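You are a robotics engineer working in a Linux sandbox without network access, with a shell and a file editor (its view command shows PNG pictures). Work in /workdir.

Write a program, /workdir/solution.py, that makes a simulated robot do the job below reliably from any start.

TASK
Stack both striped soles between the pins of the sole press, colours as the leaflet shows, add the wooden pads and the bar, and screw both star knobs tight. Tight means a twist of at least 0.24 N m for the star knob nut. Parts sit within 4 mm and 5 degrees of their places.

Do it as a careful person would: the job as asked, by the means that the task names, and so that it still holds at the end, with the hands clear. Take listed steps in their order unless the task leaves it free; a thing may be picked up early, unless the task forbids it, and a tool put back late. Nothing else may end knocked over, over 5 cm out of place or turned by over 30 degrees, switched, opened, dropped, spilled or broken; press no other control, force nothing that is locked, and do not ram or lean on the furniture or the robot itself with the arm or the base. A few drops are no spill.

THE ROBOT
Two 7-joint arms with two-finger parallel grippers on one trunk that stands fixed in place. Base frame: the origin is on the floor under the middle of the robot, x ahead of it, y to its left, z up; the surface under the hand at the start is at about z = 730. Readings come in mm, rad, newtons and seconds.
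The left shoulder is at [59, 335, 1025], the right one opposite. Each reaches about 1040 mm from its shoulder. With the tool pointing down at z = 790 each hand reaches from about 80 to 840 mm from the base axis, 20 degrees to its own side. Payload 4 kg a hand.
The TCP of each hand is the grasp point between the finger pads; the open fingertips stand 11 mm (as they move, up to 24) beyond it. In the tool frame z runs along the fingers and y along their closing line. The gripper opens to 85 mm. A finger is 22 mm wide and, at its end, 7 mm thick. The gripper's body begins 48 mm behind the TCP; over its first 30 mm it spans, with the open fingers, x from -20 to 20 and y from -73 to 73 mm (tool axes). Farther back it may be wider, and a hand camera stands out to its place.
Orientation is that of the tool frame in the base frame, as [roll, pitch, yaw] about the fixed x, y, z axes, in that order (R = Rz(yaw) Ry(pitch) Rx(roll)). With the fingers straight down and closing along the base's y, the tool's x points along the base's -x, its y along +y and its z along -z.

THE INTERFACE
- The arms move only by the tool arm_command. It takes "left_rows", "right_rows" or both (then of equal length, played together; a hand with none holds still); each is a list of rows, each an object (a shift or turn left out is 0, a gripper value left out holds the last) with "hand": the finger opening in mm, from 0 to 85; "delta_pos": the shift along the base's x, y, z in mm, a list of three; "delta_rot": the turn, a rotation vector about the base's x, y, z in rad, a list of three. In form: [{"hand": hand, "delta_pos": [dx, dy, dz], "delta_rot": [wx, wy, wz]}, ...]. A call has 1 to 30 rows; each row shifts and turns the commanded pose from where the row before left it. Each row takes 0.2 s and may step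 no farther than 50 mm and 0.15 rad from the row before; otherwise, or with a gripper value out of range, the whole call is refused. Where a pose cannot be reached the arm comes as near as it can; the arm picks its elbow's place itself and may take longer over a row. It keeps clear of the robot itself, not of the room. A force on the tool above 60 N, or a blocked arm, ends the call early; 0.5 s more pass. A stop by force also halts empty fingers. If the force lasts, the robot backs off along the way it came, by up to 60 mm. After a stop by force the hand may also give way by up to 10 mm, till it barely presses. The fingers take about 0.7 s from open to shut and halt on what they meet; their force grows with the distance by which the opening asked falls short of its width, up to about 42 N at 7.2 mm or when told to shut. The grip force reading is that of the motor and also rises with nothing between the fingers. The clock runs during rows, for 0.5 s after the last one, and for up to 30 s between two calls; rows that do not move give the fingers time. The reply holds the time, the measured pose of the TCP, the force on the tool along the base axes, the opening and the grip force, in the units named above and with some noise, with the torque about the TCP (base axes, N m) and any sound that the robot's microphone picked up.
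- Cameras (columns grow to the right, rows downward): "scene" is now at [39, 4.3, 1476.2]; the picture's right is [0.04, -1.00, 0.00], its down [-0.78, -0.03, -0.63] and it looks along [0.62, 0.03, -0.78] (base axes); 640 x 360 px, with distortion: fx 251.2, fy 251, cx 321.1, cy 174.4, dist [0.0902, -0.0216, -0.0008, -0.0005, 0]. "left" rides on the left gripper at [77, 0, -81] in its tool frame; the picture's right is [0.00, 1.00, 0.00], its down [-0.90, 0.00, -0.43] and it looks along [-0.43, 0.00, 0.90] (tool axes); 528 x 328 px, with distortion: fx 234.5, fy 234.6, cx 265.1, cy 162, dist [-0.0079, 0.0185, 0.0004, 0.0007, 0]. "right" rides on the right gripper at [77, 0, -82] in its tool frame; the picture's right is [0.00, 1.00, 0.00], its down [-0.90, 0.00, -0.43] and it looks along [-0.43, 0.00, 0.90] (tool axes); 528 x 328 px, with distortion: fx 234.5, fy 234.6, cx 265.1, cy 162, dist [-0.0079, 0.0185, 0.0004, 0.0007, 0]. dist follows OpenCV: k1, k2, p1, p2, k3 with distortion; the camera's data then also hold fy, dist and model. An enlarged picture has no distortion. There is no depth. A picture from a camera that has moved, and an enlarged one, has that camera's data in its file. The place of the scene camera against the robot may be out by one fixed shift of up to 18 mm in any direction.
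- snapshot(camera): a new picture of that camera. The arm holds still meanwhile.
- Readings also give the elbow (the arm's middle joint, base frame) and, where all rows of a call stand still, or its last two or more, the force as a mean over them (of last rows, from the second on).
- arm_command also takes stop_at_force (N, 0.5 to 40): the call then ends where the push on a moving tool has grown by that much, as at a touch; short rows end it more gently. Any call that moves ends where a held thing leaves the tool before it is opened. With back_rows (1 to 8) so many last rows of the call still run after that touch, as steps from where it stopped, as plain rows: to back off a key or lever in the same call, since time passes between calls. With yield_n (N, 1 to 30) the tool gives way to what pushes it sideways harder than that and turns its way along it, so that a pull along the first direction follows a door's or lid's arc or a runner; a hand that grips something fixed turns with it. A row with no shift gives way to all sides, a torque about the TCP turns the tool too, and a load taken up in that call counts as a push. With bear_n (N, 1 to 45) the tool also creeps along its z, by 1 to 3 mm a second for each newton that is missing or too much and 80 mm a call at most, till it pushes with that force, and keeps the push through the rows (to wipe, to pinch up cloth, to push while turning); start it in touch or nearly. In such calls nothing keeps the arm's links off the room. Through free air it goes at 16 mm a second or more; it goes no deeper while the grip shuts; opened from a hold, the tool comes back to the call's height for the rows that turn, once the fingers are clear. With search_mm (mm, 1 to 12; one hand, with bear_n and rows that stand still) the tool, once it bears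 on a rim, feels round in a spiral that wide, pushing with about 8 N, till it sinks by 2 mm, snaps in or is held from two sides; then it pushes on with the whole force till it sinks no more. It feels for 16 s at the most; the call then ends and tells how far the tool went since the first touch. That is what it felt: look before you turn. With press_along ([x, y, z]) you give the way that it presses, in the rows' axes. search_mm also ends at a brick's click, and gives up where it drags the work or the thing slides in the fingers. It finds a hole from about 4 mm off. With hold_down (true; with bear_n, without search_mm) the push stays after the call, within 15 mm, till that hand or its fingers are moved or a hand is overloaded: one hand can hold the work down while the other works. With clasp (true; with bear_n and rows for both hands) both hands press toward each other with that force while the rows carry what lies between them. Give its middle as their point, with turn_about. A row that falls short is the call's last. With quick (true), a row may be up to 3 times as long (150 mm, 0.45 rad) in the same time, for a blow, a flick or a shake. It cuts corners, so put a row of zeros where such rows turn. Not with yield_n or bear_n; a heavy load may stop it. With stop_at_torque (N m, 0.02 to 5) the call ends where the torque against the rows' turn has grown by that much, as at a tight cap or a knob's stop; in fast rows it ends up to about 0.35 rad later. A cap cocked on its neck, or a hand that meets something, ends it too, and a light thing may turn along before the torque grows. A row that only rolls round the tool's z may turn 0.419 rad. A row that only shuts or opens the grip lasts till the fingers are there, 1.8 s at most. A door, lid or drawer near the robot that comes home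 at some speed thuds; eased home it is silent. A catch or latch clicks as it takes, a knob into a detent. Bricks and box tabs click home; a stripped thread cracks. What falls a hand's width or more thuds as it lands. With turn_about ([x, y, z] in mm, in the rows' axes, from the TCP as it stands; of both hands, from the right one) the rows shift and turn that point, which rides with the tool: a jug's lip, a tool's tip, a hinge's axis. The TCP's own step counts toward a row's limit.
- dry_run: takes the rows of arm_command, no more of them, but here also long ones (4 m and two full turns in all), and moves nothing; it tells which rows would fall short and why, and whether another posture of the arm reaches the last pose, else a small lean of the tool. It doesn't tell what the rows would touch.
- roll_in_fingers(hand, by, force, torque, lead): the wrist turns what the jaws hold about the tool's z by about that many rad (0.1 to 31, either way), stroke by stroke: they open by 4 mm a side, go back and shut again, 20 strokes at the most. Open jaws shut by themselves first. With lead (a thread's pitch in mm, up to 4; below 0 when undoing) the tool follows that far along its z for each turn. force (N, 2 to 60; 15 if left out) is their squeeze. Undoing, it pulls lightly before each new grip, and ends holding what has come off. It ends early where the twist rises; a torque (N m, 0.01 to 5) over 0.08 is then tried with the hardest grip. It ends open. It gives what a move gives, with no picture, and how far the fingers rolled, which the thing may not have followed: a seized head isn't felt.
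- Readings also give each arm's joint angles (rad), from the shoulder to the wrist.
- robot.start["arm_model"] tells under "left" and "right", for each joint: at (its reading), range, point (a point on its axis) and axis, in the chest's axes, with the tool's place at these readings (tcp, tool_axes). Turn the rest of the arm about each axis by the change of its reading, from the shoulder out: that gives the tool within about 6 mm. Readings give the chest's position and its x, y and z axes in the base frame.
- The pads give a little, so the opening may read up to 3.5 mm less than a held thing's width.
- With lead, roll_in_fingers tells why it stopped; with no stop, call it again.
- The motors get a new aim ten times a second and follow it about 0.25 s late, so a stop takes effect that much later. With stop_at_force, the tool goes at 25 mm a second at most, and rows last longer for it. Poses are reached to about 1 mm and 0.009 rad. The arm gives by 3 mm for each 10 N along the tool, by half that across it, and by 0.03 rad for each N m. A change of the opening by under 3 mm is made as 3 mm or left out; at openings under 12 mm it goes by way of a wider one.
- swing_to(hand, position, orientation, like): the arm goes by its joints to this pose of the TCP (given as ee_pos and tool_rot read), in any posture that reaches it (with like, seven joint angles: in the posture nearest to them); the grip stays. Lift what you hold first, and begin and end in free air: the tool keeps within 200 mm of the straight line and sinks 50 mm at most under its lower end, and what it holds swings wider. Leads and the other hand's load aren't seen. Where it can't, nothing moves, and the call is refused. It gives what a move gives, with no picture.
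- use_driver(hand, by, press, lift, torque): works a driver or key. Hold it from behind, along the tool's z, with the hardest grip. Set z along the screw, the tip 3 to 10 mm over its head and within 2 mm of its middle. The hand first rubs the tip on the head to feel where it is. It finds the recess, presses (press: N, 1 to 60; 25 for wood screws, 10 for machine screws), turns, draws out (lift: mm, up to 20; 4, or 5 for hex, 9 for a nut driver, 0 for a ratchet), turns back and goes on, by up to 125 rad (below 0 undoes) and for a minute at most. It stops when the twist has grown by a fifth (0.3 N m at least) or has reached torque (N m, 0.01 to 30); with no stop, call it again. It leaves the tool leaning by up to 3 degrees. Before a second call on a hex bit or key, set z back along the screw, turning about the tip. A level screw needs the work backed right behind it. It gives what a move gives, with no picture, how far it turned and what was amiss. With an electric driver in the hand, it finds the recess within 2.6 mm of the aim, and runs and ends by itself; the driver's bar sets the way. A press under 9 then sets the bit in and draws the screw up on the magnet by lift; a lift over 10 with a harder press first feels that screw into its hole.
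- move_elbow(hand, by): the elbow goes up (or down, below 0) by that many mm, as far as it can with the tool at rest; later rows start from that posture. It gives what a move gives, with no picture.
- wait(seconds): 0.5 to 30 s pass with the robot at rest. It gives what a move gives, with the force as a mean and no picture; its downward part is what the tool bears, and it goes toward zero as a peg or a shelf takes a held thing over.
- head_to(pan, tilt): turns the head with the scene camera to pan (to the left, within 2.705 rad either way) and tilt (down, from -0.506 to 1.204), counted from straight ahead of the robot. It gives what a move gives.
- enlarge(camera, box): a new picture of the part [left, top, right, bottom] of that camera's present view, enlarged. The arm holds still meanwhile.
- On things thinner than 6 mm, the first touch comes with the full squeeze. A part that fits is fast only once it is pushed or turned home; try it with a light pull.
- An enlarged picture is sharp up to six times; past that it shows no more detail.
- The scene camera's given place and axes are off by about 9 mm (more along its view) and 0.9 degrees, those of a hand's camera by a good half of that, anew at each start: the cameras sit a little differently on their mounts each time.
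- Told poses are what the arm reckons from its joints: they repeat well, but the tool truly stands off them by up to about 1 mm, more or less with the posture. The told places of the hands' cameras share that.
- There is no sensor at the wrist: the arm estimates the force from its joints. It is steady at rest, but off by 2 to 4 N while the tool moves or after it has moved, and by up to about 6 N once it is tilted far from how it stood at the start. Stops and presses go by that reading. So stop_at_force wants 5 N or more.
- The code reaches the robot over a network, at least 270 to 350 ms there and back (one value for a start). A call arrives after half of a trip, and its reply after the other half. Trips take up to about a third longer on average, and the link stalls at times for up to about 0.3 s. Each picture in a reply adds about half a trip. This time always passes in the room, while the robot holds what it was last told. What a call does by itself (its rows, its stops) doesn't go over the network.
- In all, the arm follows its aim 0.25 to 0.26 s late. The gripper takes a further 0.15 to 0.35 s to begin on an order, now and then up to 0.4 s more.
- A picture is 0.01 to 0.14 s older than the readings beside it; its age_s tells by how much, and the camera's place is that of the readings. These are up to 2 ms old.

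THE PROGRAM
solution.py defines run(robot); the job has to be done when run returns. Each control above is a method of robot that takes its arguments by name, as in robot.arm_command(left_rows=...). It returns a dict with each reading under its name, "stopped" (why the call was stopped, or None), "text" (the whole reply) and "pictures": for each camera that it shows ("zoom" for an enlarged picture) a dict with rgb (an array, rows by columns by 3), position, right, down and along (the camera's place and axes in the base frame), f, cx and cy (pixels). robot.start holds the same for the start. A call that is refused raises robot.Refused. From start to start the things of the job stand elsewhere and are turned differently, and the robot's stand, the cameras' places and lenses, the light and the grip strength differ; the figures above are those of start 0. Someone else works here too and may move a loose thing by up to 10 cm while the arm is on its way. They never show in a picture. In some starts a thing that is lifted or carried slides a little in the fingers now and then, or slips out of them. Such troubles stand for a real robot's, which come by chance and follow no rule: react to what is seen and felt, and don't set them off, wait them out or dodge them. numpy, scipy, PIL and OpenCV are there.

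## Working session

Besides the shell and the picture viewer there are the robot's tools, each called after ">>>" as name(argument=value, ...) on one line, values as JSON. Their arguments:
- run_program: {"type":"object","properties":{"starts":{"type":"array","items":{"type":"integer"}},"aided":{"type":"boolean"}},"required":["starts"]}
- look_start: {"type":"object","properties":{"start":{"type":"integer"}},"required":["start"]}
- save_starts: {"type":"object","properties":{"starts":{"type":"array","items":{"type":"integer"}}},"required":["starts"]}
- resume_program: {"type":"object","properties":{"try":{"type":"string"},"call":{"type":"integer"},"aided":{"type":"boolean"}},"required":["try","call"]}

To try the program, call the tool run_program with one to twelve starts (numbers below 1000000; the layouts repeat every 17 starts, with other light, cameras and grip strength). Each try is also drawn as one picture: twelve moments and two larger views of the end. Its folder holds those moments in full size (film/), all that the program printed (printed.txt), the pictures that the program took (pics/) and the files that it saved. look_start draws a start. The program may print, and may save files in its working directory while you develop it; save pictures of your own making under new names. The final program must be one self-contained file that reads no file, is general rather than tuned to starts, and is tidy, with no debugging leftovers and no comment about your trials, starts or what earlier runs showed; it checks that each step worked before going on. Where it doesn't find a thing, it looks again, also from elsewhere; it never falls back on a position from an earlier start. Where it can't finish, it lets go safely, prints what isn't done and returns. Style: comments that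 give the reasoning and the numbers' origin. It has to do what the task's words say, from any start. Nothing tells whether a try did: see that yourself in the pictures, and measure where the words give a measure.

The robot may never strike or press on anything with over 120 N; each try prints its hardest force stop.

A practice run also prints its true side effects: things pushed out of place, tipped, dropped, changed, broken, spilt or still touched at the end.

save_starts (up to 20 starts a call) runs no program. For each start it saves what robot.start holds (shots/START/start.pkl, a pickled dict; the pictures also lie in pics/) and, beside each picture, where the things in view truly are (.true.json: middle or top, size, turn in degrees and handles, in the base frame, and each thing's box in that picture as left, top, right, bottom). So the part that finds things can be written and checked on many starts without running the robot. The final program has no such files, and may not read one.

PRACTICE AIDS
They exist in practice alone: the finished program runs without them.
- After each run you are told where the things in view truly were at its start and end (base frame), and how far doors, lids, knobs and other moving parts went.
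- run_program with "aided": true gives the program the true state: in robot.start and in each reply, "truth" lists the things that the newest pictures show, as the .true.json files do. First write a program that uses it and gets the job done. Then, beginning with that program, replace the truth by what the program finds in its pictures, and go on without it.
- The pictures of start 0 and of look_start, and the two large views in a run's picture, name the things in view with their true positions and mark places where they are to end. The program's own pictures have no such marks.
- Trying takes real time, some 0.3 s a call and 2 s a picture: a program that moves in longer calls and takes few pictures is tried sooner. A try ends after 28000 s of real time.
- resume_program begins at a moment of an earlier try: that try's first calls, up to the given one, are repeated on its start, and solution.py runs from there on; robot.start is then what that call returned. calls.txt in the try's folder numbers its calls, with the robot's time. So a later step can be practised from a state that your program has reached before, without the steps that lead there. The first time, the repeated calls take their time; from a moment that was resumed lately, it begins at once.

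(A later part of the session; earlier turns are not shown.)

>>> run_program(starts=[1,5,12,14], aided=true)

```text
start 1: the program ran to its end; ended at 1550 s after 565 calls; force stops 0; side effects: none; picture: runs/015_start1/film.png
truly, at the start (base frame, mm): black sole layer middle [772.0, 235.0, 745.0], turned 82.0 degrees; orange sole layer middle [605.0, 346.0, 745.0], turned 82.0 degrees; white sole layer middle [760.0, 148.0, 745.0], turned 82.0 degrees; blue sole layer middle [582.0, 172.0, 745.0], turned 82.0 degrees; yellow sole layer middle [784.0, 322.0, 745.0], turned 82.0 degrees; pressure pad middle [594.0, 259.0, 749.0], turned 82.0 degrees; black sole layer middle [546.0, -394.0, 745.0], turned -81.0 degrees; orange sole layer middle [737.0, -455.0, 745.0], turned -81.0 degrees; white sole layer middle [533.0, -307.0, 745.0], turned -81.0 degrees; blue sole layer middle [724.0, -368.0, 745.0], turned -81.0 degrees; yellow sole layer middle [559.0, -481.0, 745.0], turned -81.0 degrees; pressure pad middle [711.0, -280.0, 749.0], turned -81.0 degrees; press bar middle [781.0, -55.0, 737.0], turned -98.0 degrees; star knob nut middle [537.0, -70.0, 740.0], turned 99.0 degrees; star knob nut middle [475.0, -178.0, 740.0], turned 154.0 degrees
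truly, at the end (base frame, mm): black sole layer middle [650.0, -23.0, 745.0], turned 90.0 degrees; orange sole layer middle [650.0, -23.0, 751.0], turned 90.0 degrees; white sole layer middle [650.0, -23.0, 757.0], turned 90.0 degrees; blue sole layer middle [650.0, -23.0, 763.0], turned 90.0 degrees; yellow sole layer middle [650.0, -23.0, 769.0], turned 90.0 degrees; pressure pad middle [650.0, -23.0, 779.0], turned 90.0 degrees; black sole layer middle [650.0, -118.0, 745.0], turned -90.0 degrees; orange sole layer middle [650.0, -117.0, 751.0], turned -90.0 degrees; white sole layer middle [650.0, -117.0, 757.0], turned -90.0 degrees; blue sole layer middle [651.0, -117.0, 763.0], turned -90.0 degrees; yellow sole layer middle [650.0, -117.0, 769.0], turned -90.0 degrees; pressure pad middle [651.0, -117.0, 778.0], turned -90.0 degrees; press bar middle [649.0, -70.0, 800.0], turned -90.0 degrees; star knob nut middle [540.0, -69.0, 742.0], turned 114.0 degrees; star knob nut middle [650.0, 46.0, 807.0], turned -109.0 degrees; slatted rest middle [636.0, -381.0, 736.0], turned -81.0 degrees
2 [ 649.9 -187.4  857.2] [-0.71, -0.68, 1.57] err [ 2.  -1.6  2.7] true yaw 73.0 tilt 1 | hold [ 0.7  0.2 11.3] [0.75, 0.62, -0.99] gap 34.6 | seat [-1.3 -0.6 35. ]
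  [533 t1452] hand knob sup 0.99 n2 [ 650.8 -186.4  845.2] [-0.52, -0.28, -0.21] err [ 1.9 -1.5  2.7] true yaw 71.0 tilt 1 | hold [ 0.7  0.1 11.3] [0.98, 0.76, -1.02] gap 34.6 | seat [-0.4  0.4 22.9]
   STOP call 534 arm_command stopped in row 8 (right hand): the force on the tool changed by as much as was asked; the commanded pose now lies on the row's line, as far along as the tool got
   EXTRA call 535 {'the right tool went since the first touch': [2.0, 2.0, -0.8]}
  [537 t1474] hand knob sup 0.99 n2 [ 654.  -184.2  841.4] [0.31, -1.03, 0.5] err [ 2.2 -1.1  1.9] true yaw 72.0 tilt 0 | hold [ 0.8  0.1 11.2] [0.91, 1.2, -1.19] gap 34.6 | seat [ 2.8  2.6 19.1]
The knob: it does not go onto the stud.
   STOP call 540 arm_command stopped in row 26 (right hand): the force on the tool changed by as much as was asked; the commanded pose now lies on the row's line, as far along as the tool got
GRIP knob right hold [ 0.   0.  11.4] [-0.0, 0.0, 0.0] roll [0. 0. 0.] cpu 0.0 [0.337, 0.654, -0.342, 1.642, 0.483, 0.738, -0.337]
  [545 t1492] look knob sup 0.97 n2 [537.2 -68.1 753.8] [-3.48, -11.03, 40.89] err [ 1.2 -0.   1.5] true yaw 113.0 tilt 11  | seat [-113.9  119.   -68.1]
  [547 t1494] look knob sup 0.97 n2 [537.5 -67.9 755.5] [-3.35, -10.57, 41.01] err [1.5 0.3 3.2] true yaw 113.0 tilt 11  | seat [-113.6  119.3  -66.4]
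  [553 t1508] hand knob sup 1.00 n2 [ 650.6 -186.9  855.8] [-0.7, -1.43, 1.18] err [ 1.8 -1.   2.3] true yaw 73.0 tilt 1 | hold [ 0.2  0.3 12.6] [0.46, 1.32, -1.01] gap 34.6 | seat [-0.6 -0.1 33.6]
  [555 t1510] hand knob sup 0.99 n2 [ 651.2 -186.5  845.6] [-0.59, -0.4, -0.05] err [ 2.2 -1.6  2.1] true yaw 72.0 tilt 1 | hold [ 0.2  0.2 12.5] [0.88, 1.46, -1.03] gap 34.6 | seat [-0.   0.3 23.4]
   STOP call 556 arm_command stopped in row 8 (right hand): the force on the tool changed by as much as was asked; the commanded pose now lies on the row's line, as far along as the tool got
   EXTRA call 557 {'the right tool went since the first touch': [3.6, 1.9, -0.8]}
  [559 t1532] hand knob sup 0.98 n2 [ 655.4 -185.4  841.6] [0.38, -1.38, 0.18] err [ 1.6 -1.3  2.1] true yaw 72.0 tilt 1 | hold [ 0.4  0.2 12.4] [0.73, 2.23, -1.29] gap 34.6 | seat [ 4.2  1.4 19.3]
The knob: it does not go onto the stud.
Stopped: the knob failed 8 times.
Not done: knob

END calls 565 t 1549.9 cpu 46.761839739

start 5: the program ran to its end; ended at 458 s after 229 calls; force stops 0; side effects: none; picture: runs/015_start5/film.png
truly, at the start (base frame, mm): black sole layer middle [755.0, 349.0, 745.0], turned 85.0 degrees; orange sole layer middle [583.0, 452.0, 745.0], turned 85.0 degrees; white sole layer middle [747.0, 261.0, 745.0], turned 85.0 degrees; blue sole layer middle [568.0, 277.0, 745.0], turned 85.0 degrees; yellow sole layer middle [762.0, 437.0, 745.0], turned 85.0 degrees; pressure pad middle [575.0, 364.0, 749.0], turned 85.0 degrees; black sole layer middle [576.0, -282.0, 745.0], turned -80.0 degrees; orange sole layer middle [769.0, -338.0, 745.0], turned -80.0 degrees; white sole layer middle [561.0, -195.0, 745.0], turned -80.0 degrees; blue sole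 layer middle [754.0, -251.0, 745.0], turned -80.0 degrees; yellow sole layer middle [592.0, -369.0, 745.0], turned -80.0 degrees; pressure pad middle [736.0, -142.0, 749.0], turned 101.0 degrees; press bar middle [794.0, 51.0, 737.0], turned -83.0 degrees; star knob nut middle [533.0, -59.0, 740.0], turned 135.0 degrees; star knob nut middle [487.0, 98.0, 740.0], turned -101.0 degrees; slatted rest middle [665.0, 357.0, 736.0], turned -95.0 degrees
truly, at the end (base frame, mm): black sole layer middle [650.0, 78.0, 745.0], turned 90.0 degrees; orange sole layer middle [650.0, 77.0, 751.0], turned 89.0 degrees; white sole layer middle [650.0, 78.0, 757.0], turned 90.0 degrees; blue sole layer middle [568.0, 277.0, 745.0], turned 85.0 degrees; yellow sole layer middle [762.0, 437.0, 745.0], turned 85.0 degrees; pressure pad middle [575.0, 364.0, 749.0], turned 85.0 degrees; black sole layer middle [650.0, -18.0, 745.0], turned -91.0 degrees; orange sole layer middle [650.0, -17.0, 751.0], turned -90.0 degrees; white sole layer middle [566.0, -181.0, 745.0], turned -84.0 degrees; blue sole layer middle [754.0, -249.0, 745.0], turned -81.0 degrees; yellow sole layer middle [591.0, -366.0, 745.0], turned -80.0 degrees; pressure pad middle [737.0, -140.0, 749.0], turned 100.0 degrees; press bar middle [794.0, 51.0, 737.0], turned -83.0 degrees; star knob nut middle [533.0, -59.0, 740.0], turned 135.0 degrees; star knob nut middle [487.0, 98.0, 740.0], turned -101.0 degrees; slatted rest middle [666.0, -264.0, 736.0], turned -81.0 degrees
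1.5] true yaw -83.0 tilt 0  | seat [ -84.6 -170.9  -12.3]
      free [ 563.5 -186.7  749.7] [-0.34, -0.32, 7.07] 1.00
  [197 t403] look right white layer sup 1.00 n3 [ 563.6 -186.7  749.5] [0.0, -0.0, 7.11] err [-0.4  1.3  1.5] true yaw -83.0 tilt 0  | seat [ -84.7 -170.5  -12.3]
The right white layer: the fingers do not hold it.
GRIP right white layer right hold [-25.2  -3.2  19.3] [-0.0, 0.0, -3.78] roll [ 0.  0. -0.] cpu 0.0 [-0.079, 0.721, -0.586, 1.578, 0.456, 0.981, -0.59]
      free [ 564.1 -185.9  750. ] [-0.5, -0.76, 7.01] 1.00
  [204 t415] look right white layer sup 1.00 n3 [ 564.3 -185.9  749.5] [0.0, -0.0, 7.07] err [-0.7  1.1  1.5] true yaw -83.0 tilt 0  | seat [ -84.  -169.7  -12.3]
      free [ 564.1 -185.6  750. ] [-0.52, -0.32, 7.04] 1.00
  [206 t417] look right white layer sup 1.00 n3 [ 564.2 -185.6  749.5] [0.0, -0.0, 7.09] err [-0.8  1.4  1.5] true yaw -83.0 tilt 0  | seat [ -84.1 -169.4  -12.3]
The right white layer: the fingers do not hold it.
GRIP right white layer right hold [-25.2  -3.2  19.3] [-0.0, 0.0, -3.78] roll [ 0.  0. -0.] cpu 0.0 [-0.056, 0.717, -0.555, 1.578, 0.431, 0.97, -0.572]
      free [ 564.9 -183.3  749.7] [-0.72, -0.84, 6.78] 1.00
  [213 t429] look right white layer sup 1.00 n3 [ 565.1 -183.3  749.5] [0.0, -0.0, 6.86] err [0.1 0.7 1.5] true yaw -83.0 tilt 0  | seat [ -83.1 -167.1  -12.3]
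      free [ 565.  -183.   749.6] [-0.52, -0.34, 6.81] 1.00
  [215 t432] look right white layer sup 1.00 n3 [ 565.1 -183.   749.5] [0.0, -0.01, 6.84] err [0.1 1.  1.5] true yaw -83.0 tilt 0  | seat [ -83.2 -166.8  -12.3]
The right white layer: the fingers do not hold it.
GRIP right white layer right hold [-25.2  -3.2  19.3] [-0.0, 0.0, -3.78] roll [ 0.  0. -0.] cpu 0.0 [-0.047, 0.716, -0.546, 1.567, 0.424, 0.983, -0.581]
      free [ 565.6 -182.2  750.1] [-0.98, -0.98, 6.39] 1.00
  [222 t443] look right white layer sup 1.00 n3 [ 565.8 -182.2  749.5] [0.0, -0.0, 6.46] err [-0.2  0.8  1.5] true yaw -83.0 tilt 0  | seat [ -82.5 -165.9  -12.3]
      free [ 565.4 -181.9  749.7] [-0.07, -0.25, 6.5] 1.00
  [224 t446] look right white layer sup 1.00 n3 [ 565.5 -181.9  749.5] [0.0, -0.0, 6.53] err [-0.5  1.1  1.5] true yaw -83.0 tilt 0  | seat [ -82.8 -165.7  -12.3]
The right white layer: the fingers do not hold it.
Stopped: the right white layer failed 8 times.
Not done: right white layer, left blue layer, right blue layer, left yellow layer, right yellow layer, left pad, right pad, bar, knob, knob

END calls 229 t 457.6 cpu 35.704308777

start 12: the program ran to its end; ended at 368 s after 167 calls; force stops 1, the hardest at 60 N; side effects: none; picture: runs/015_start12/film.png
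truly, at the start (base frame, mm): black sole layer middle [702.0, 180.0, 745.0], turned 88.0 degrees; orange sole layer middle [526.0, 275.0, 745.0], turned 88.0 degrees; white sole layer middle [698.0, 92.0, 745.0], turned 88.0 degrees; blue sole layer middle [518.0, 99.0, 745.0], turned 88.0 degrees; yellow sole layer middle [706.0, 268.0, 745.0], turned 88.0 degrees; pressure pad middle [522.0, 187.0, 749.0], turned 88.0 degrees; black sole layer middle [526.0, -449.0, 745.0], turned -91.0 degrees; orange sole layer middle [705.0, -540.0, 745.0], turned -91.0 degrees; white sole layer middle [527.0, -361.0, 745.0], turned -91.0 degrees; blue sole layer middle [706.0, -452.0, 745.0], turned -91.0 degrees; yellow sole layer middle [525.0, -537.0, 745.0], turned -91.0 degrees; pressure pad middle [707.0, -364.0, 749.0], turned -91.0 degrees; press bar middle [717.0, -106.0, 737.0], turned -89.0 degrees; star knob nut middle [484.0, -67.0, 740.0], turned -47.0 degrees; star knob nut middle [419.0, -82.0, 740.0], turned 177.0 degrees; slatted rest middle [616.0, -451.0, 736.0], turned -91.0 degrees
truly, at the end (base frame, mm): 
6, -0.234, 1.737, 0.164, 0.845, 0.021]
      free [ 528.8 -439.8  746.6] [0.73, 1.03, -1.26] 0.90
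  [130 t290] look right black layer sup 0.89 n3 [ 528.8 -439.8  748.8] [-0.0, -0.0, -1.29]   | seat [ -70.8 -271.9   -0.2]
      free [ 529.1 -439.5  747.7] [-0.53, 0.38, -1.3] 0.88
  [132 t293] look right black layer sup 0.88 n3 [ 529.1 -439.5  748.8] [-0.0, -0.01, -1.27]   | seat [ -70.5 -271.6   -0.2]
  [138 t307] hand right black layer sup 0.97 n2 [ 600.6 -167.5  841.6] [-0.61, -0.91, 0.95]  | hold [-25.   -3.4  19.8] [0.65, 0.74, -4.76] gap 32.9 | seat [ 0.6  0.5 92.8]
  [140 t311] hand right black layer sup 0.93 n2 [ 600.1 -168.4  796.1] [-0.48, 0.48, -0.28]  | hold [-25.1  -3.6  20. ] [1.05, 0.41, -4.53] gap 32.9 | seat [ 0.1 -0.4 47.3]
  [142 t316] hand right black layer FAILED sup 0.67 n31 [ 598.7 -168.2  753.3] [1.01, -4.31, -0.44]   | seat [-1.2 -0.3  4.5]
The right black layer: it cannot be made out in the fingers.
GRIP right black layer right hold [-25.2  -3.2  19.3] [-0.0, 0.0, -3.78] roll [ 0.  0. -0.] cpu 0.0 [-0.4, 0.579, -0.229, 1.728, 0.169, 0.857, 0.007]
      free [ 529.7 -439.6  746.4] [-0.1, 0.91, -1.43] 0.92
  [150 t338] look right black layer sup 0.90 n3 [ 529.7 -439.7  748.8] [-0.0, -0.0, -1.46]   | seat [ -69.9 -271.8   -0.2]
      free [ 530.1 -439.6  747.7] [0.09, 0.34, -1.41] 0.88
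  [152 t341] look right black layer sup 0.84 n3 [ 530.2 -439.5  748.8] [-0.0, -0.01, -1.4]   | seat [ -69.4 -271.7   -0.2]
The right black layer: the fingers do not hold it.
GRIP right black layer right hold [-25.2  -3.2  19.3] [-0.0, 0.0, -3.78] roll [ 0.  0. -0.] cpu 0.0 [-0.401, 0.581, -0.222, 1.735, 0.154, 0.84, 0.016]
      free [ 532.1 -436.3  746.9] [0.46, 0.79, -3.05] 0.93
  [159 t353] look right black layer sup 0.93 n3 [ 532.1 -436.3  748.8] [-0.0, -0.0, -3.08]   | seat [ -67.5 -268.5   -0.2]
      free [ 532.  -436.6  748. ] [0.08, 0.32, -3.27] 0.88
  [161 t355] look right black layer sup 0.89 n3 [ 532.  -436.6  748.8] [-0.0, -0.0, -3.28]   | seat [ -67.6 -268.8   -0.2]
   STOP call 164 arm_command stopped in row 2 (right hand): the held thing left the tool; the commanded pose is now the measured one
The right black layer: it does not come along.
Stopped: the right black layer failed 8 times.
Not done: right black layer, left orange layer, right orange layer, left white layer, right white layer, left blue layer, right blue layer, left yellow layer, right yellow layer, left pad, right pad, bar, knob, knob

END calls 167 t 367.8 cpu 32.141716342

start 14: the program ran to its end; ended at 299 s after 140 calls; force stops 0; side effects: none; picture: runs/015_start14/film.png
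truly, at the start (base frame, mm): black sole layer middle [629.0, 261.0, 745.0], turned 88.0 degrees; orange sole layer middle [452.0, 354.0, 745.0], turned 88.0 degrees; white sole layer middle [626.0, 173.0, 745.0], turned 88.0 degrees; blue sole layer middle [447.0, 178.0, 745.0], turned 88.0 degrees; yellow sole layer middle [632.0, 348.0, 745.0], turned 88.0 degrees; pressure pad middle [449.0, 266.0, 749.0], turned 88.0 degrees; black sole layer middle [537.0, -328.0, 745.0], turned -101.0 degrees; orange sole layer middle [698.0, -447.0, 745.0], turned -101.0 degrees; white sole layer middle [553.0, -241.0, 745.0], turned -101.0 degrees; blue sole layer middle [714.0, -361.0, 745.0], turned -101.0 degrees; yellow sole layer middle [521.0, -414.0, 745.0], turned -101.0 degrees; pressure pad middle [757.0, -234.0, 748.0], turned 96.0 degrees; press bar middle [725.0, -10.0, 737.0], turned -85.0 degrees; star knob nut middle [389.0, 63.0, 740.0], turned -91.0 degrees; star knob nut middle [423.0, -113.0, 740.0], turned -154.0 degrees; slatted rest middle [625.0, -345.0, 736.0], turned -101.0 degrees
truly, at the end (base frame, mm): black sole layer middle [550.0, 27.0, 745.0], turned 89.0 degrees; orange sole layer middle [452.0, 354.0, 745.0], turned 88.0 degrees; white sole layer middle [626.0, 173.0, 745.0], turned 88.0 degrees; blue sole layer middle [446.0, 178.0, 745.0], turned 88.0 degrees; yellow sole layer middle [632.0, 348.0, 745.0], turned 88.0 degrees; pressure pad middle [449.0, 266.0, 749.0], turned 88.0 degrees; black sole layer middle [544.0, -319.0, 745.0], turned -104.0 degrees; white sole layer middle [555.0, -239.0, 745.0], turned -101.0 degrees; blue sole layer middle [715.0, -359.0, 745.0], turned -101.0 degrees; yellow sole layer middle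 [521.0, -412.0, 745.0], turned -101.0 degrees; pressure pad middle [759.0, -232.0, 747.0], turned 95.0 degrees; press bar middle [725.0, -10.0, 737.0], turned -85.0 degrees; star knob nut middle [389.0, 63.0, 740.0], turned -91.0 degrees; star knob nut middle [423.0, -113.0, 740.0], turned -154.0 degrees; slatted rest middle [627.0, -343.0, 736.0], turned -101.0 degrees; header card middle [545.0, -608.0, 805.0], turned 0.0 degrees
t 0  | seat [  -9.9 -259.6   -0. ]
   STOP call 110 arm_command stopped in row 1 (right hand): the held thing left the tool; the commanded pose is now the measured one
The right black layer: the fingers do not hold it.
GRIP right black layer right hold [-25.2  -3.2  19.3] [-0.0, 0.0, -3.78] roll [ 0.  0. -0.] cpu 0.0 [-0.45, 0.684, -0.728, 1.73, 0.553, 0.944, -0.777]
      free [ 541.6 -323.4  748.7] [1.84, -0.96, -12.68] 0.93
  [115 t256] look right black layer sup 0.93 n3 [ 541.8 -323.4  749.4] [-0.0, -0.0, -12.63] err [-0.2  0.6  1.4] true yaw -103.0 tilt 0  | seat [  -7.5 -256.1   -0. ]
      free [ 541.6 -323.8  749.2] [0.4, -0.28, -12.76] 0.97
  [117 t259] look right black layer sup 0.97 n3 [ 541.8 -323.8  749.4] [-0.0, -0.01, -12.71] err [-0.2  0.2  1.4] true yaw -103.0 tilt 0  | seat [  -7.6 -256.4   -0. ]
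The right black layer: the fingers do not hold it.
GRIP right black layer right hold [-25.2  -3.2  19.3] [-0.0, 0.0, -3.78] roll [ 0.  0. -0.] cpu 0.0 [-0.424, 0.681, -0.686, 1.724, 0.515, 0.929, -0.759]
      free [ 542.5 -321.7  749.1] [0.04, -1.07, -13.42] 0.91
  [124 t271] look right black layer sup 0.91 n3 [ 542.8 -321.8  749.4] [-0.0, -0.0, -13.39] err [-0.2  0.2  1.4] true yaw -103.0 tilt 0  | seat [  -6.6 -254.4   -0. ]
      free [ 542.5 -322.1  749. ] [0.37, -0.32, -13.41] 0.99
  [126 t274] look right black layer sup 0.98 n3 [ 542.8 -322.1  749.4] [-0.0, -0.01, -13.37] err [-0.2 -0.1  1.4] true yaw -103.0 tilt 0  | seat [  -6.6 -254.8   -0. ]
The right black layer: the fingers do not hold it.
GRIP right black layer right hold [-25.2  -3.2  19.3] [-0.0, 0.0, -3.78] roll [ 0.  0. -0.] cpu 0.0 [-0.407, 0.672, -0.667, 1.726, 0.503, 0.922, -0.768]
      free [ 543.4 -320.9  749. ] [1.72, -0.86, -13.63] 0.92
  [133 t286] look right black layer sup 0.90 n3 [ 543.8 -320.9  749.4] [-0.0, -0.01, -13.58] err [0.8 0.1 1.4] true yaw -104.0 tilt 0  | seat [  -5.6 -253.5   -0. ]
      free [ 543.2 -321.4  749.1] [0.78, -0.22, -13.64] 0.97
  [135 t289] look right black layer sup 0.97 n3 [ 543.5 -321.4  749.4] [-0.0, -0.01, -13.61] err [ 0.5 -0.4  1.4] true yaw -104.0 tilt 0  | seat [  -5.9 -254.1   -0. ]
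The right black layer: the fingers do not hold it.
Stopped: the right black layer failed 8 times.
Not done: right black layer, left orange layer, right orange layer, left white layer, right white layer, left blue layer, right blue layer, left yellow layer, right yellow layer, left pad, right pad, bar, knob, knob

END calls 140 t 299.3 cpu 31.153127001
```

```bash
cd /workdir; ls runs; cat > dev/sum.sh <<'E'
#!/bin/bash
# short summary of runs given by number
cd /workdir
for n in "$@"; do for d in runs/${n}_*; do echo "##### $d"; grep -E "^The |^Stopped|^Not done|^END|TWIST|Traceback|Error|STOP|OVERLOOK|FAILED|EXTRA|^CAL" $d/printed.txt | grep -v "twist at the wrist" | cut -c1-230; done; done
E
chmod +x dev/sum.sh; dev/sum.sh 015 016 017 018
```

```text
002_start1
003_start0
004_start0
005_start0
006_start0
008_start0
009_start0
010_start0
011_start0
012_start0
013_start0
014_start0
015_start1
015_start12
015_start14
015_start5
##### runs/015_start1
   EXTRA call 4 {'taken': ''}
CAL left mount err [ 2.8  0.5  3.7 -5.2  0.9 -3.4] press [649.8 -70.2 742.3] [-0.05, -0.05, -0.23] cpu 5.0 [0.586, 0.658, -0.019, 1.775, 0.115, 0.12, -0.105]
CAL right mount err [  2.1   0.6   2.8 -10.1   4.1  -8.6] press [651.1 -70.9 743.2] [-0.04, -0.14, 0.15] cpu 5.1 [0.442, 0.56, 0.065, 2.016, 0.874, -0.054, -0.873]
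The right black layer: it does not go down.
The right black layer: it does not go down.
The right black layer: it does not go down.
   TWIST 0.49 [-0.12, -0.13, 0.04, 0.09, 0.01, 0.05, 0.06, 0.1, 0.1, 0.08, 0.09, 0.31, 0.43, 0.55]
  [409 t1123] look knob FAILED sup 0.51 n13 [593.5 -87.  741.1] [6.66, 1.74, 11.62] err [ 56.1 -15.8  -9.3] true yaw 99.0 tilt 0  | seat [-57.6 100.1 -80.9]
The knob: it is not where it was.
OVERLOOK [411] knob [539.2 -69.7 749.6] sup 1.00 n4 [538.1 -71.2 749. ] [1.66, -1.6, 26.89] err [ 1.3 -0.8 -1.5] true yaw 99.0 tilt 0 cpu 0.1
   STOP call 424 arm_command stopped in row 7 (right hand): the force on the tool changed by as much as was asked; the commanded pose now lies on the row's line, as far along as the tool got
   EXTRA call 425 {'the right tool went since the first touch': [0.3, 1.3, 0.2]}
The knob: it does not go onto the stud.
   STOP call 430 arm_command stopped in row 27 (right hand): the force on the tool changed by as much as was asked; the commanded pose now lies on the row's line, as far along as the tool got
   STOP call 446 arm_command stopped in row 6 (right hand): the force on the tool changed by as much as was asked; the commanded pose now lies on the row's line, as far along as the tool got
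   EXTRA call 447 {'the right tool went since the first touch': [-0.4, 3.7, -1.9]}
The knob: it does not go onto the stud.
   STOP call 468 arm_command stopped in row 7 (right hand): the force on the tool changed by as much as was asked; the commanded pose now lies on the row's line, as far along as the tool got
   EXTRA call 469 {'the right tool went since the first touch': [1.6, 0.6, -0.6]}
The knob: it does not go onto the stud.
   STOP call 490 arm_command stopped in row 6 (right hand): the force on the tool changed by as much as was asked; the commanded pose now lies on the row's line, as far along as the tool got
   EXTRA call 491 {'the right tool went since the first touch': [0.7, -3.3, -0.6]}
The knob: it does not go onto the stud.
   STOP call 512 arm_command stopped in row 7 (right hand): the force on the tool changed by as much as was asked; the commanded pose now lies on the row's line, as far along as the tool got
   EXTRA call 513 {'the right tool went since the first touch': [3.0, -2.1, -0.5]}
The knob: it does not go onto the stud.
   STOP call 534 arm_command stopped in row 8 (right hand): the force on the tool changed by as much as was asked; the commanded pose now lies on the row's line, as far along as the tool got
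   EXTRA call 535 {'the right tool went since the first touch': [2.0, 2.0, -0.8]}
The knob: it does not go onto the stud.
   STOP call 540 arm_command stopped in row 26 (right hand): the force on the tool changed by as much as was asked; the commanded pose now lies on the row's line, as far along as the tool got
   STOP call 556 arm_command stopped in row 8 (right hand): the force on the tool changed by as much as was asked; the commanded pose now lies on the row's line, as far along as the tool got
   EXTRA call 557 {'the right tool went since the first touch': [3.6, 1.9, -0.8]}
The knob: it does not go onto the stud.
Stopped: the knob failed 8 times.
Not done: knob
END calls 565 t 1549.9 cpu 46.761839739
##### runs/015_start12
   EXTRA call 4 {'taken': ''}
CAL left mount err [ 7.9  2.  -5.1 -0.5  4.2 -2. ] press [ 598.8 -120.4  742.4] [-0.03, 0.06, 0.1] cpu 5.0 [0.7, 0.661, 0.014, 1.815, -0.202, 0.061, 0.202]
CAL right mount err [-0.4 -3.3  0.1  1.2  2.1 -1.8] press [ 600.  -120.3  742.8] [-0.02, 0.04, -0.07] cpu 5.0 [0.368, 0.464, 0.003, 2.239, 0.086, -0.162, -0.079]
   STOP call 64 arm_command stopped in row 3 (right hand): the held thing left the tool; the commanded pose is now the measured one
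The right black layer: it does not come along.
The right black layer: it does not go down.
   STOP call 93 arm_command stopped in row 1 (right hand): the force on the tool passed its limit at 60 N (the readings are from after the stop); the commanded pose is now the measured one
The right black layer: the fingers do not hold it.
  [112 t252] hand right black layer FAILED sup 0.72 n31 [ 598.4 -167.7  752.9] [1.8, -3.68, 0.39]   | seat [-1.6  0.2  4.1]
The right black layer: it cannot be made out in the fingers.
   STOP call 125 arm_command stopped in row 3 (right hand): the held thing left the tool; the commanded pose is now the measured one
The right black layer: it does not come along.
  [142 t316] hand right black layer FAILED sup 0.67 n31 [ 598.7 -168.2  753.3] [1.01, -4.31, -0.44]   | seat [-1.2 -0.3  4.5]
The right black layer: it cannot be made out in the fingers.
The right black layer: the fingers do not hold it.
   STOP call 164 arm_command stopped in row 2 (right hand): the held thing left the tool; the commanded pose is now the measured one
The right black layer: it does not come along.
Stopped: the right black layer failed 8 times.
Not done: right black layer, left orange layer, right orange layer, left white layer, right white layer, left blue layer, right blue layer, left yellow layer, right yellow layer, left pad, right pad, bar, knob, knob
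END calls 167 t 367.8 cpu 32.141716342
##### runs/015_start14
   EXTRA call 4 {'taken': ''}
CAL left mount err [ 2.3 -1.   9.6  6.2  7.1 -3.2] press [550.4 -19.9 741.8] [-0.06, -0.07, -0.14] cpu 4.9 [0.616, 0.48, 0.007, 2.15, 0.138, -0.098, -0.12]
CAL right mount err [ 3.5 -4.   2.1 -2.5  4.7  5.4] press [549.4 -19.7 743.5] [-0.0, -0.07, -0.02] cpu 5.0 [0.798, 0.475, 0.312, 2.225, 0.815, -0.204, -0.84]
The right black layer: the fingers do not hold it.
  [80 t188] hand right black layer FAILED sup 0.72 n31 [550.4 -67.7 751.7] [-1.28, -1.06, -0.18] err [ 0.5 -0.8  2.7] true yaw -90.0 tilt 1  | seat [ 1.  -0.4  2.3]
The right black layer: it cannot be made out in the fingers.
The right black layer: the fingers do not hold it.
The right black layer: the fingers do not hold it.
   STOP call 110 arm_command stopped in row 1 (right hand): the held thing left the tool; the commanded pose is now the measured one
The right black layer: the fingers do not hold it.
The right black layer: the fingers do not hold it.
The right black layer: the fingers do not hold it.
The right black layer: the fingers do not hold it.
Stopped: the right black layer failed 8 times.
Not done: right black layer, left orange layer, right orange layer, left white layer, right white layer, left blue layer, right blue layer, left yellow layer, right yellow layer, left pad, right pad, bar, knob, knob
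END calls 140 t 299.3 cpu 31.153127001
##### runs/015_start5
   EXTRA call 4 {'taken': ''}
CAL left mount err [ 0.   3.7 -7.8 -6.1  2.4 -3.2] press [650.4  29.8 742.4] [0.02, -0.09, -0.21] cpu 4.9 [0.499, 0.602, 0.049, 1.976, 0.757, -0.054, -0.757]
CAL right mount err [ -5.4   3.1 -17.1   6.2  -6.5  12.5] press [649.8  30.8 743.5] [-0.08, -0.04, -0.41] cpu 5.0 [0.527, 0.641, -0.031, 1.901, 0.777, 0.007, -0.756]
The right black layer: it does not go down.
   STOP call 77 arm_command stopped in row 6 (right hand): the held thing left the tool; the commanded pose is now the measured one
OVERLOOK [82] right black layer [649.1 -17.7 769.3] sup 0.84 n4 [651.4 -17.2 749.4] [-0.62, 1.15, -1.85] err [1.4 0.7 1.4] true yaw -91.0 tilt 0 cpu 0.6
The right orange layer: the fingers do not hold it.
The right white layer: the fingers do not hold it.
The right white layer: the fingers do not hold it.
The right white layer: the fingers do not hold it.
The right white layer: the fingers do not hold it.
The right white layer: the fingers do not hold it.
The right white layer: the fingers do not hold it.
The right white layer: the fingers do not hold it.
The right white layer: the fingers do not hold it.
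Stopped: the right white layer failed 8 times.
Not done: right white layer, left blue layer, right blue layer, left yellow layer, right yellow layer, left pad, right pad, bar, knob, knob
END calls 229 t 457.6 cpu 35.704308777
##### runs/016_*
##### runs/017_*
##### runs/018_*grep: runs/016_*/printed.txt: No such file or directory
grep: runs/017_*/printed.txt: No such file or directory
grep: runs/018_*/printed.txt: No such file or directory
```

```bash
cd /workdir && wc dev/*.py && cat dev/a_things.py
```

```text
  211  1321  9224 dev/a_things.py
  260  1699 13054 dev/b_vision.py
   36   123  1936 dev/base0.py
  252  1434 11961 dev/c_arm.py
  438  2499 20807 dev/d_job.py
  115   898  7371 dev/e_debug.py
   51   139  3369 dev/fit0.py
   48   129  2719 dev/fit1.py
   15    43   721 dev/fk.py
   10    38   617 dev/mont.py
   23    72  1313 dev/mv.py
   19    68  1152 dev/off.py
   24    79  1446 dev/t_fingers.py
   19    63  1251 dev/t_gap.py
   18    62  1338 dev/t_scene.py
 1539  8667 78279 total
"""Stacks two striped soles in the sole press, adds the pads and the bar, and tightens both knobs.

Every thing is found by its outline: a coarse search in a picture redrawn as seen from above, then
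a fit of the thing's edges to the picture. The clearances (0.8 mm at the pins and the studs) are
smaller than the errors of the told poses, so each part is lined up from a picture that shows both
the part in the fingers and the press: what is wrong with that camera's place then cancels.

Units are mm, rad and N. Poses are 4 x 4 matrices in the base frame.
"""
from collections import namedtuple
from dataclasses import dataclass
from itertools import combinations, product

import cv2
import numpy as np
from scipy.interpolate import CubicSpline
from scipy.optimize import least_squares
from scipy.spatial.distance import cdist
from scipy.spatial.transform import Rotation


# ------------------------------------------------------------------------------------ poses

def shift(x=0.0, y=0.0, z=0.0):
    pose = np.eye(4)
    pose[:3, 3] = x, y, z
    return pose


def turn(x=0.0, y=0.0, z=0.0):
    """The turn given by a rotation vector."""
    pose = np.eye(4)
    pose[:3, :3] = Rotation.from_rotvec([x, y, z]).as_matrix()
    return pose


def inverse(pose):
    return np.linalg.inv(pose)


def apply(pose, points):
    return np.asarray(points, float) @ pose[:3, :3].T + pose[:3, 3]


def rotvec(pose):
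    return Rotation.from_matrix(pose[:3, :3]).as_rotvec()


def difference(a, b):
    """The shift and the turn that take pose a to pose b, in a's axes."""
    step = inverse(a) @ b
    return np.r_[step[:3, 3], rotvec(step)]


def stepped(pose, step):
    """The counterpart of difference."""
    return pose @ shift(*step[:3]) @ turn(*step[3:])


def yaw_of(pose):
    return np.arctan2(pose[1, 0], pose[0, 0])


def tilt_of(pose):
    return np.arccos(np.clip(pose[2, 2], -1, 1))


def distance(a, b):
    return np.linalg.norm(a[:3, 3] - b[:3, 3])


def levelled(pose):
    return shift(*pose[:3, 3]) @ turn(z=yaw_of(pose))


def raised(pose, by):
    return shift(z=by) @ pose


def wrapped(angle, period=2 * np.pi):
    return (angle + period / 2) % period - period / 2


# ----------------------------------------------------------------------------------- things
# All sizes are measured from enlarged hand camera pictures taken from several sides. A thing's
# origin is the middle of its top face. The press has x toward the toes and y to the left.

TABLE_Z = 730.0
COLOURS = ("black", "orange", "white", "blue", "yellow")  # the leaflet's steps 2 to 6, bottom first
PLATE_SIZE, PLATE_HEIGHT, SLAT_HEIGHT = (188.0, 268.0), 12.0, 12.0
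LAYER_HEIGHT, PAD_HEIGHT = 6.0, 14.0
SOLE_Y = 47.6  # each sole's middle lies this far to its side of the plate's middle
PIN_HEIGHT, PIN_RADIUS = 42.0, 3.0
RIGHT_PINS = ((-70.5, -67.1), (-70.0, -29.4), (32.9, -80.3), (36.7, -14.5), (69.1, -60.8), (72.5, -23.6))
STUD_Y, STUD_HEIGHT, STUD_RADIUS, STUD_PITCH = 116.0, 76.0, 4.0, 1.25  # M8
BAR_SIZE, BAR_HEIGHT, BAR_HOLE_RADIUS = (26.0, 262.0), 14.0, 4.75
KNOB_HEIGHT, STAR_HEIGHT, KNOB_HOLE_RADIUS = 21.0, 13.5, 4.25
THREAD_LENGTH = 8.0  # a knob slides onto its stud up to this far from the bar
TIGHT = 0.24  # N m, from the task

# The right sole's outline, anticlockwise, x toward the toe; the left one is its mirror image.
SOLE_OUTLINE = np.array([
    (73.1, 16.6), (67.3, 23.2), (59.0, 27.0), (50.0, 28.9), (41.0, 29.4), (31.9, 28.5),
    (23.1, 26.5), (14.5, 23.8), (6.1, 20.7), (-2.3, 17.7), (-10.8, 15.3), (-19.5, 14.5),
    (-28.3, 15.3), (-37.0, 17.0), (-45.8, 18.9), (-55.0, 19.6), (-64.2, 17.3), (-71.3, 11.5),
    (-74.4, 3.2), (-74.3, -5.8), (-71.0, -13.7), (-64.6, -18.7), (-56.5, -21.0), (-47.8, -21.9),
    (-38.7, -22.2), (-29.7, -22.4), (-20.8, -23.2), (-12.0, -24.4), (-3.1, -25.8), (5.7, -27.4),
    (14.6, -28.8), (23.5, -29.4), (32.2, -28.9), (40.8, -27.2), (49.0, -24.1), (56.6, -19.8),
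    (63.1, -14.4), (68.7, -8.1), (73.0, -0.4), (74.7, 8.1)])

# The columns of an outline, which has one row for each of its points.
POINT, OUTWARD, WALL, PAINTED = slice(0, 3), slice(3, 6), 6, 7


def outline(xy, wall, painted=False):
    """A closed edge with the material on its left, over a side wall that goes `wall` mm down."""
    along = np.roll(xy, -1, 0) - np.roll(xy, 1, 0)
    along /= np.linalg.norm(along, axis=1, keepdims=True)
    one = np.ones(len(xy))
    return np.c_[xy, 0 * one, along[:, 1], -along[:, 0], 0 * one, wall * one, painted * one]


def sole_outline(side, wall, painted=False):
    corners = SOLE_OUTLINE if side < 0 else SOLE_OUTLINE[::-1] * [1, -1]
    curve = CubicSpline(np.arange(len(corners) + 1), np.r_[corners, corners[:1]], bc_type="periodic")
    return outline(curve(np.arange(0, len(corners), 0.25)), wall, painted)


def box_outline(size, wall, spacing):
    corners = np.array([(1, -1), (1, 1), (-1, 1), (-1, -1)]) * np.array(size) / 2
    sides = []
    for a, b in zip(corners, np.roll(corners, -1, 0)):
        length = np.linalg.norm(b - a)
        xy = np.linspace(a, b, max(int(length / spacing), 12))
        sides.append(outline(xy, wall)[1:-1])  # the corners are rounded
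    return np.vstack(sides)


def hole_outline(y, radius):
    angle = np.linspace(2 * np.pi, 0, 24, endpoint=False)
    return outline(np.c_[radius * np.cos(angle), y + radius * np.sin(angle)], 0.0)


def knob_outline():
    angle = np.linspace(0, 2 * np.pi, 80, endpoint=False)
    radius = 16.7 + 1.75 * np.cos(5 * angle)  # five lobes, one of them on the x axis
    star = outline(np.c_[radius * np.cos(angle), radius * np.sin(angle)], STAR_HEIGHT)
    return np.r_[star, hole_outline(0.0, KNOB_HOLE_RADIUS)]


def painted_sole(side):
    """The white line on the plate: 1.5 mm wide, just inside the sole's edge."""
    line = sole_outline(side, 0.0, painted=True)[::2]
    line[:, POINT] += [0, side * SOLE_Y, 0] - 0.75 * line[:, OUTWARD]
    return line


# place: the pose of the fingertips' middle, x along the pads; width: the thing's, between them;
# shut: the opening to ask for; leans, rolls: the turns of the hand that it allows, about the
# closing line and across it; offsets: the shifts along x that it allows.
Handle = namedtuple("Handle", "place width shut leans rolls offsets", defaults=((0.0,), (0.0,), (0.0,)))
# edges: its outline; spots: (x, y, colour) on its top; period: the turn after which it looks alike.
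Thing = namedtuple("Thing", "name edges spots height period handle", defaults=(None,))


def sole_part(side, colour):
    height = PAD_HEIGHT if colour == "wood" else LAYER_HEIGHT
    name = ("left " if side > 0 else "right ") + ("pad" if colour == "wood" else colour + " layer")
    # At the waist, both edges are parallel over the 22 mm of a finger, so the grip cannot twist it,
    # and there are no pins. The tips stay a quarter above the bottom, clear of the layer beneath.
    waist = shift(-25.2, side * 3.2, -0.75 * height) @ turn(z=side * 0.066)
    shut = 0.0 if colour == "wood" else 31.0  # the layers are foam: this squeezes them with 9 N
    spots = [(x, 0, colour) for x in (-55, -30, 0, 25, 50)]
    return Thing(name, sole_outline(side, height), spots, height, 2 * np.pi,
                 Handle(waist, 39.8, shut, np.linspace(-0.42, 0.42, 13)))


def squeezed(thing, gap):
    """The thing as it looks between fingers with that gap: foam gets narrower all along."""
    if not thing.handle.shut:
        return thing
    place, edges = thing.handle.place, thing.edges.copy()
    narrower = np.diag([1, min((gap - 0.5) / thing.handle.width, 1), 1, 1])
    edges[:, POINT] = apply(place @ narrower @ inverse(place), edges[:, POINT])
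    return thing._replace(edges=edges)


PLATE_EDGES = box_outline(PLATE_SIZE, PLATE_HEIGHT, 5.0)
PRESS = Thing("press", np.r_[PLATE_EDGES, painted_sole(1), painted_sole(-1)],
              [(x, y, "green") for x in (-50, 50) for y in (-105, 0, 105)], PLATE_HEIGHT, 2 * np.pi)
# The bar lies behind the press, often beyond the reach of an upright hand.
BAR = Thing("bar", np.r_[box_outline(BAR_SIZE, BAR_HEIGHT, 3.0), hole_outline(STUD_Y, BAR_HOLE_RADIUS),
                         hole_outline(-STUD_Y, BAR_HOLE_RADIUS)],
            [(0, STUD_Y, "hole"), (0, -STUD_Y, "hole"), (0, 0, "grey")], BAR_HEIGHT, np.pi,
            Handle(shift(z=1.5 - BAR_HEIGHT) @ turn(z=np.pi / 2), BAR_SIZE[0], 0.0,
                   np.linspace(-0.64, 0.64, 9), np.linspace(-0.21, 0.21, 7), np.linspace(-36, 36, 7)))
# The pads close on the star's lobes, alike from all sides. The hand has to be upright, since it
# turns the knob about its own axis.
KNOB = Thing("knob", knob_outline(), [(x, y, "black") for x in (-7, 7) for y in (-7, 7)], KNOB_HEIGHT,
             2 * np.pi / 5, Handle(shift(z=1.5 - STAR_HEIGHT), 34.3, 0.0))


def press_tops():
    """Points on the upper edges of the press itself: what a hand from above may hit."""
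    posts = [(x, side * y, PIN_HEIGHT, PIN_RADIUS) for x, y in RIGHT_PINS for side in (1, -1)]
    posts += [(0, side * STUD_Y, STUD_HEIGHT, STUD_RADIUS) for side in (1, -1)]
    rims = [(x + radius * np.cos(angle), y + radius * np.sin(angle), z)
            for x, y, z, radius in posts for angle in np.arange(8) * np.pi / 4]
    return np.r_[PLATE_EDGES[:, POINT], rims]
```

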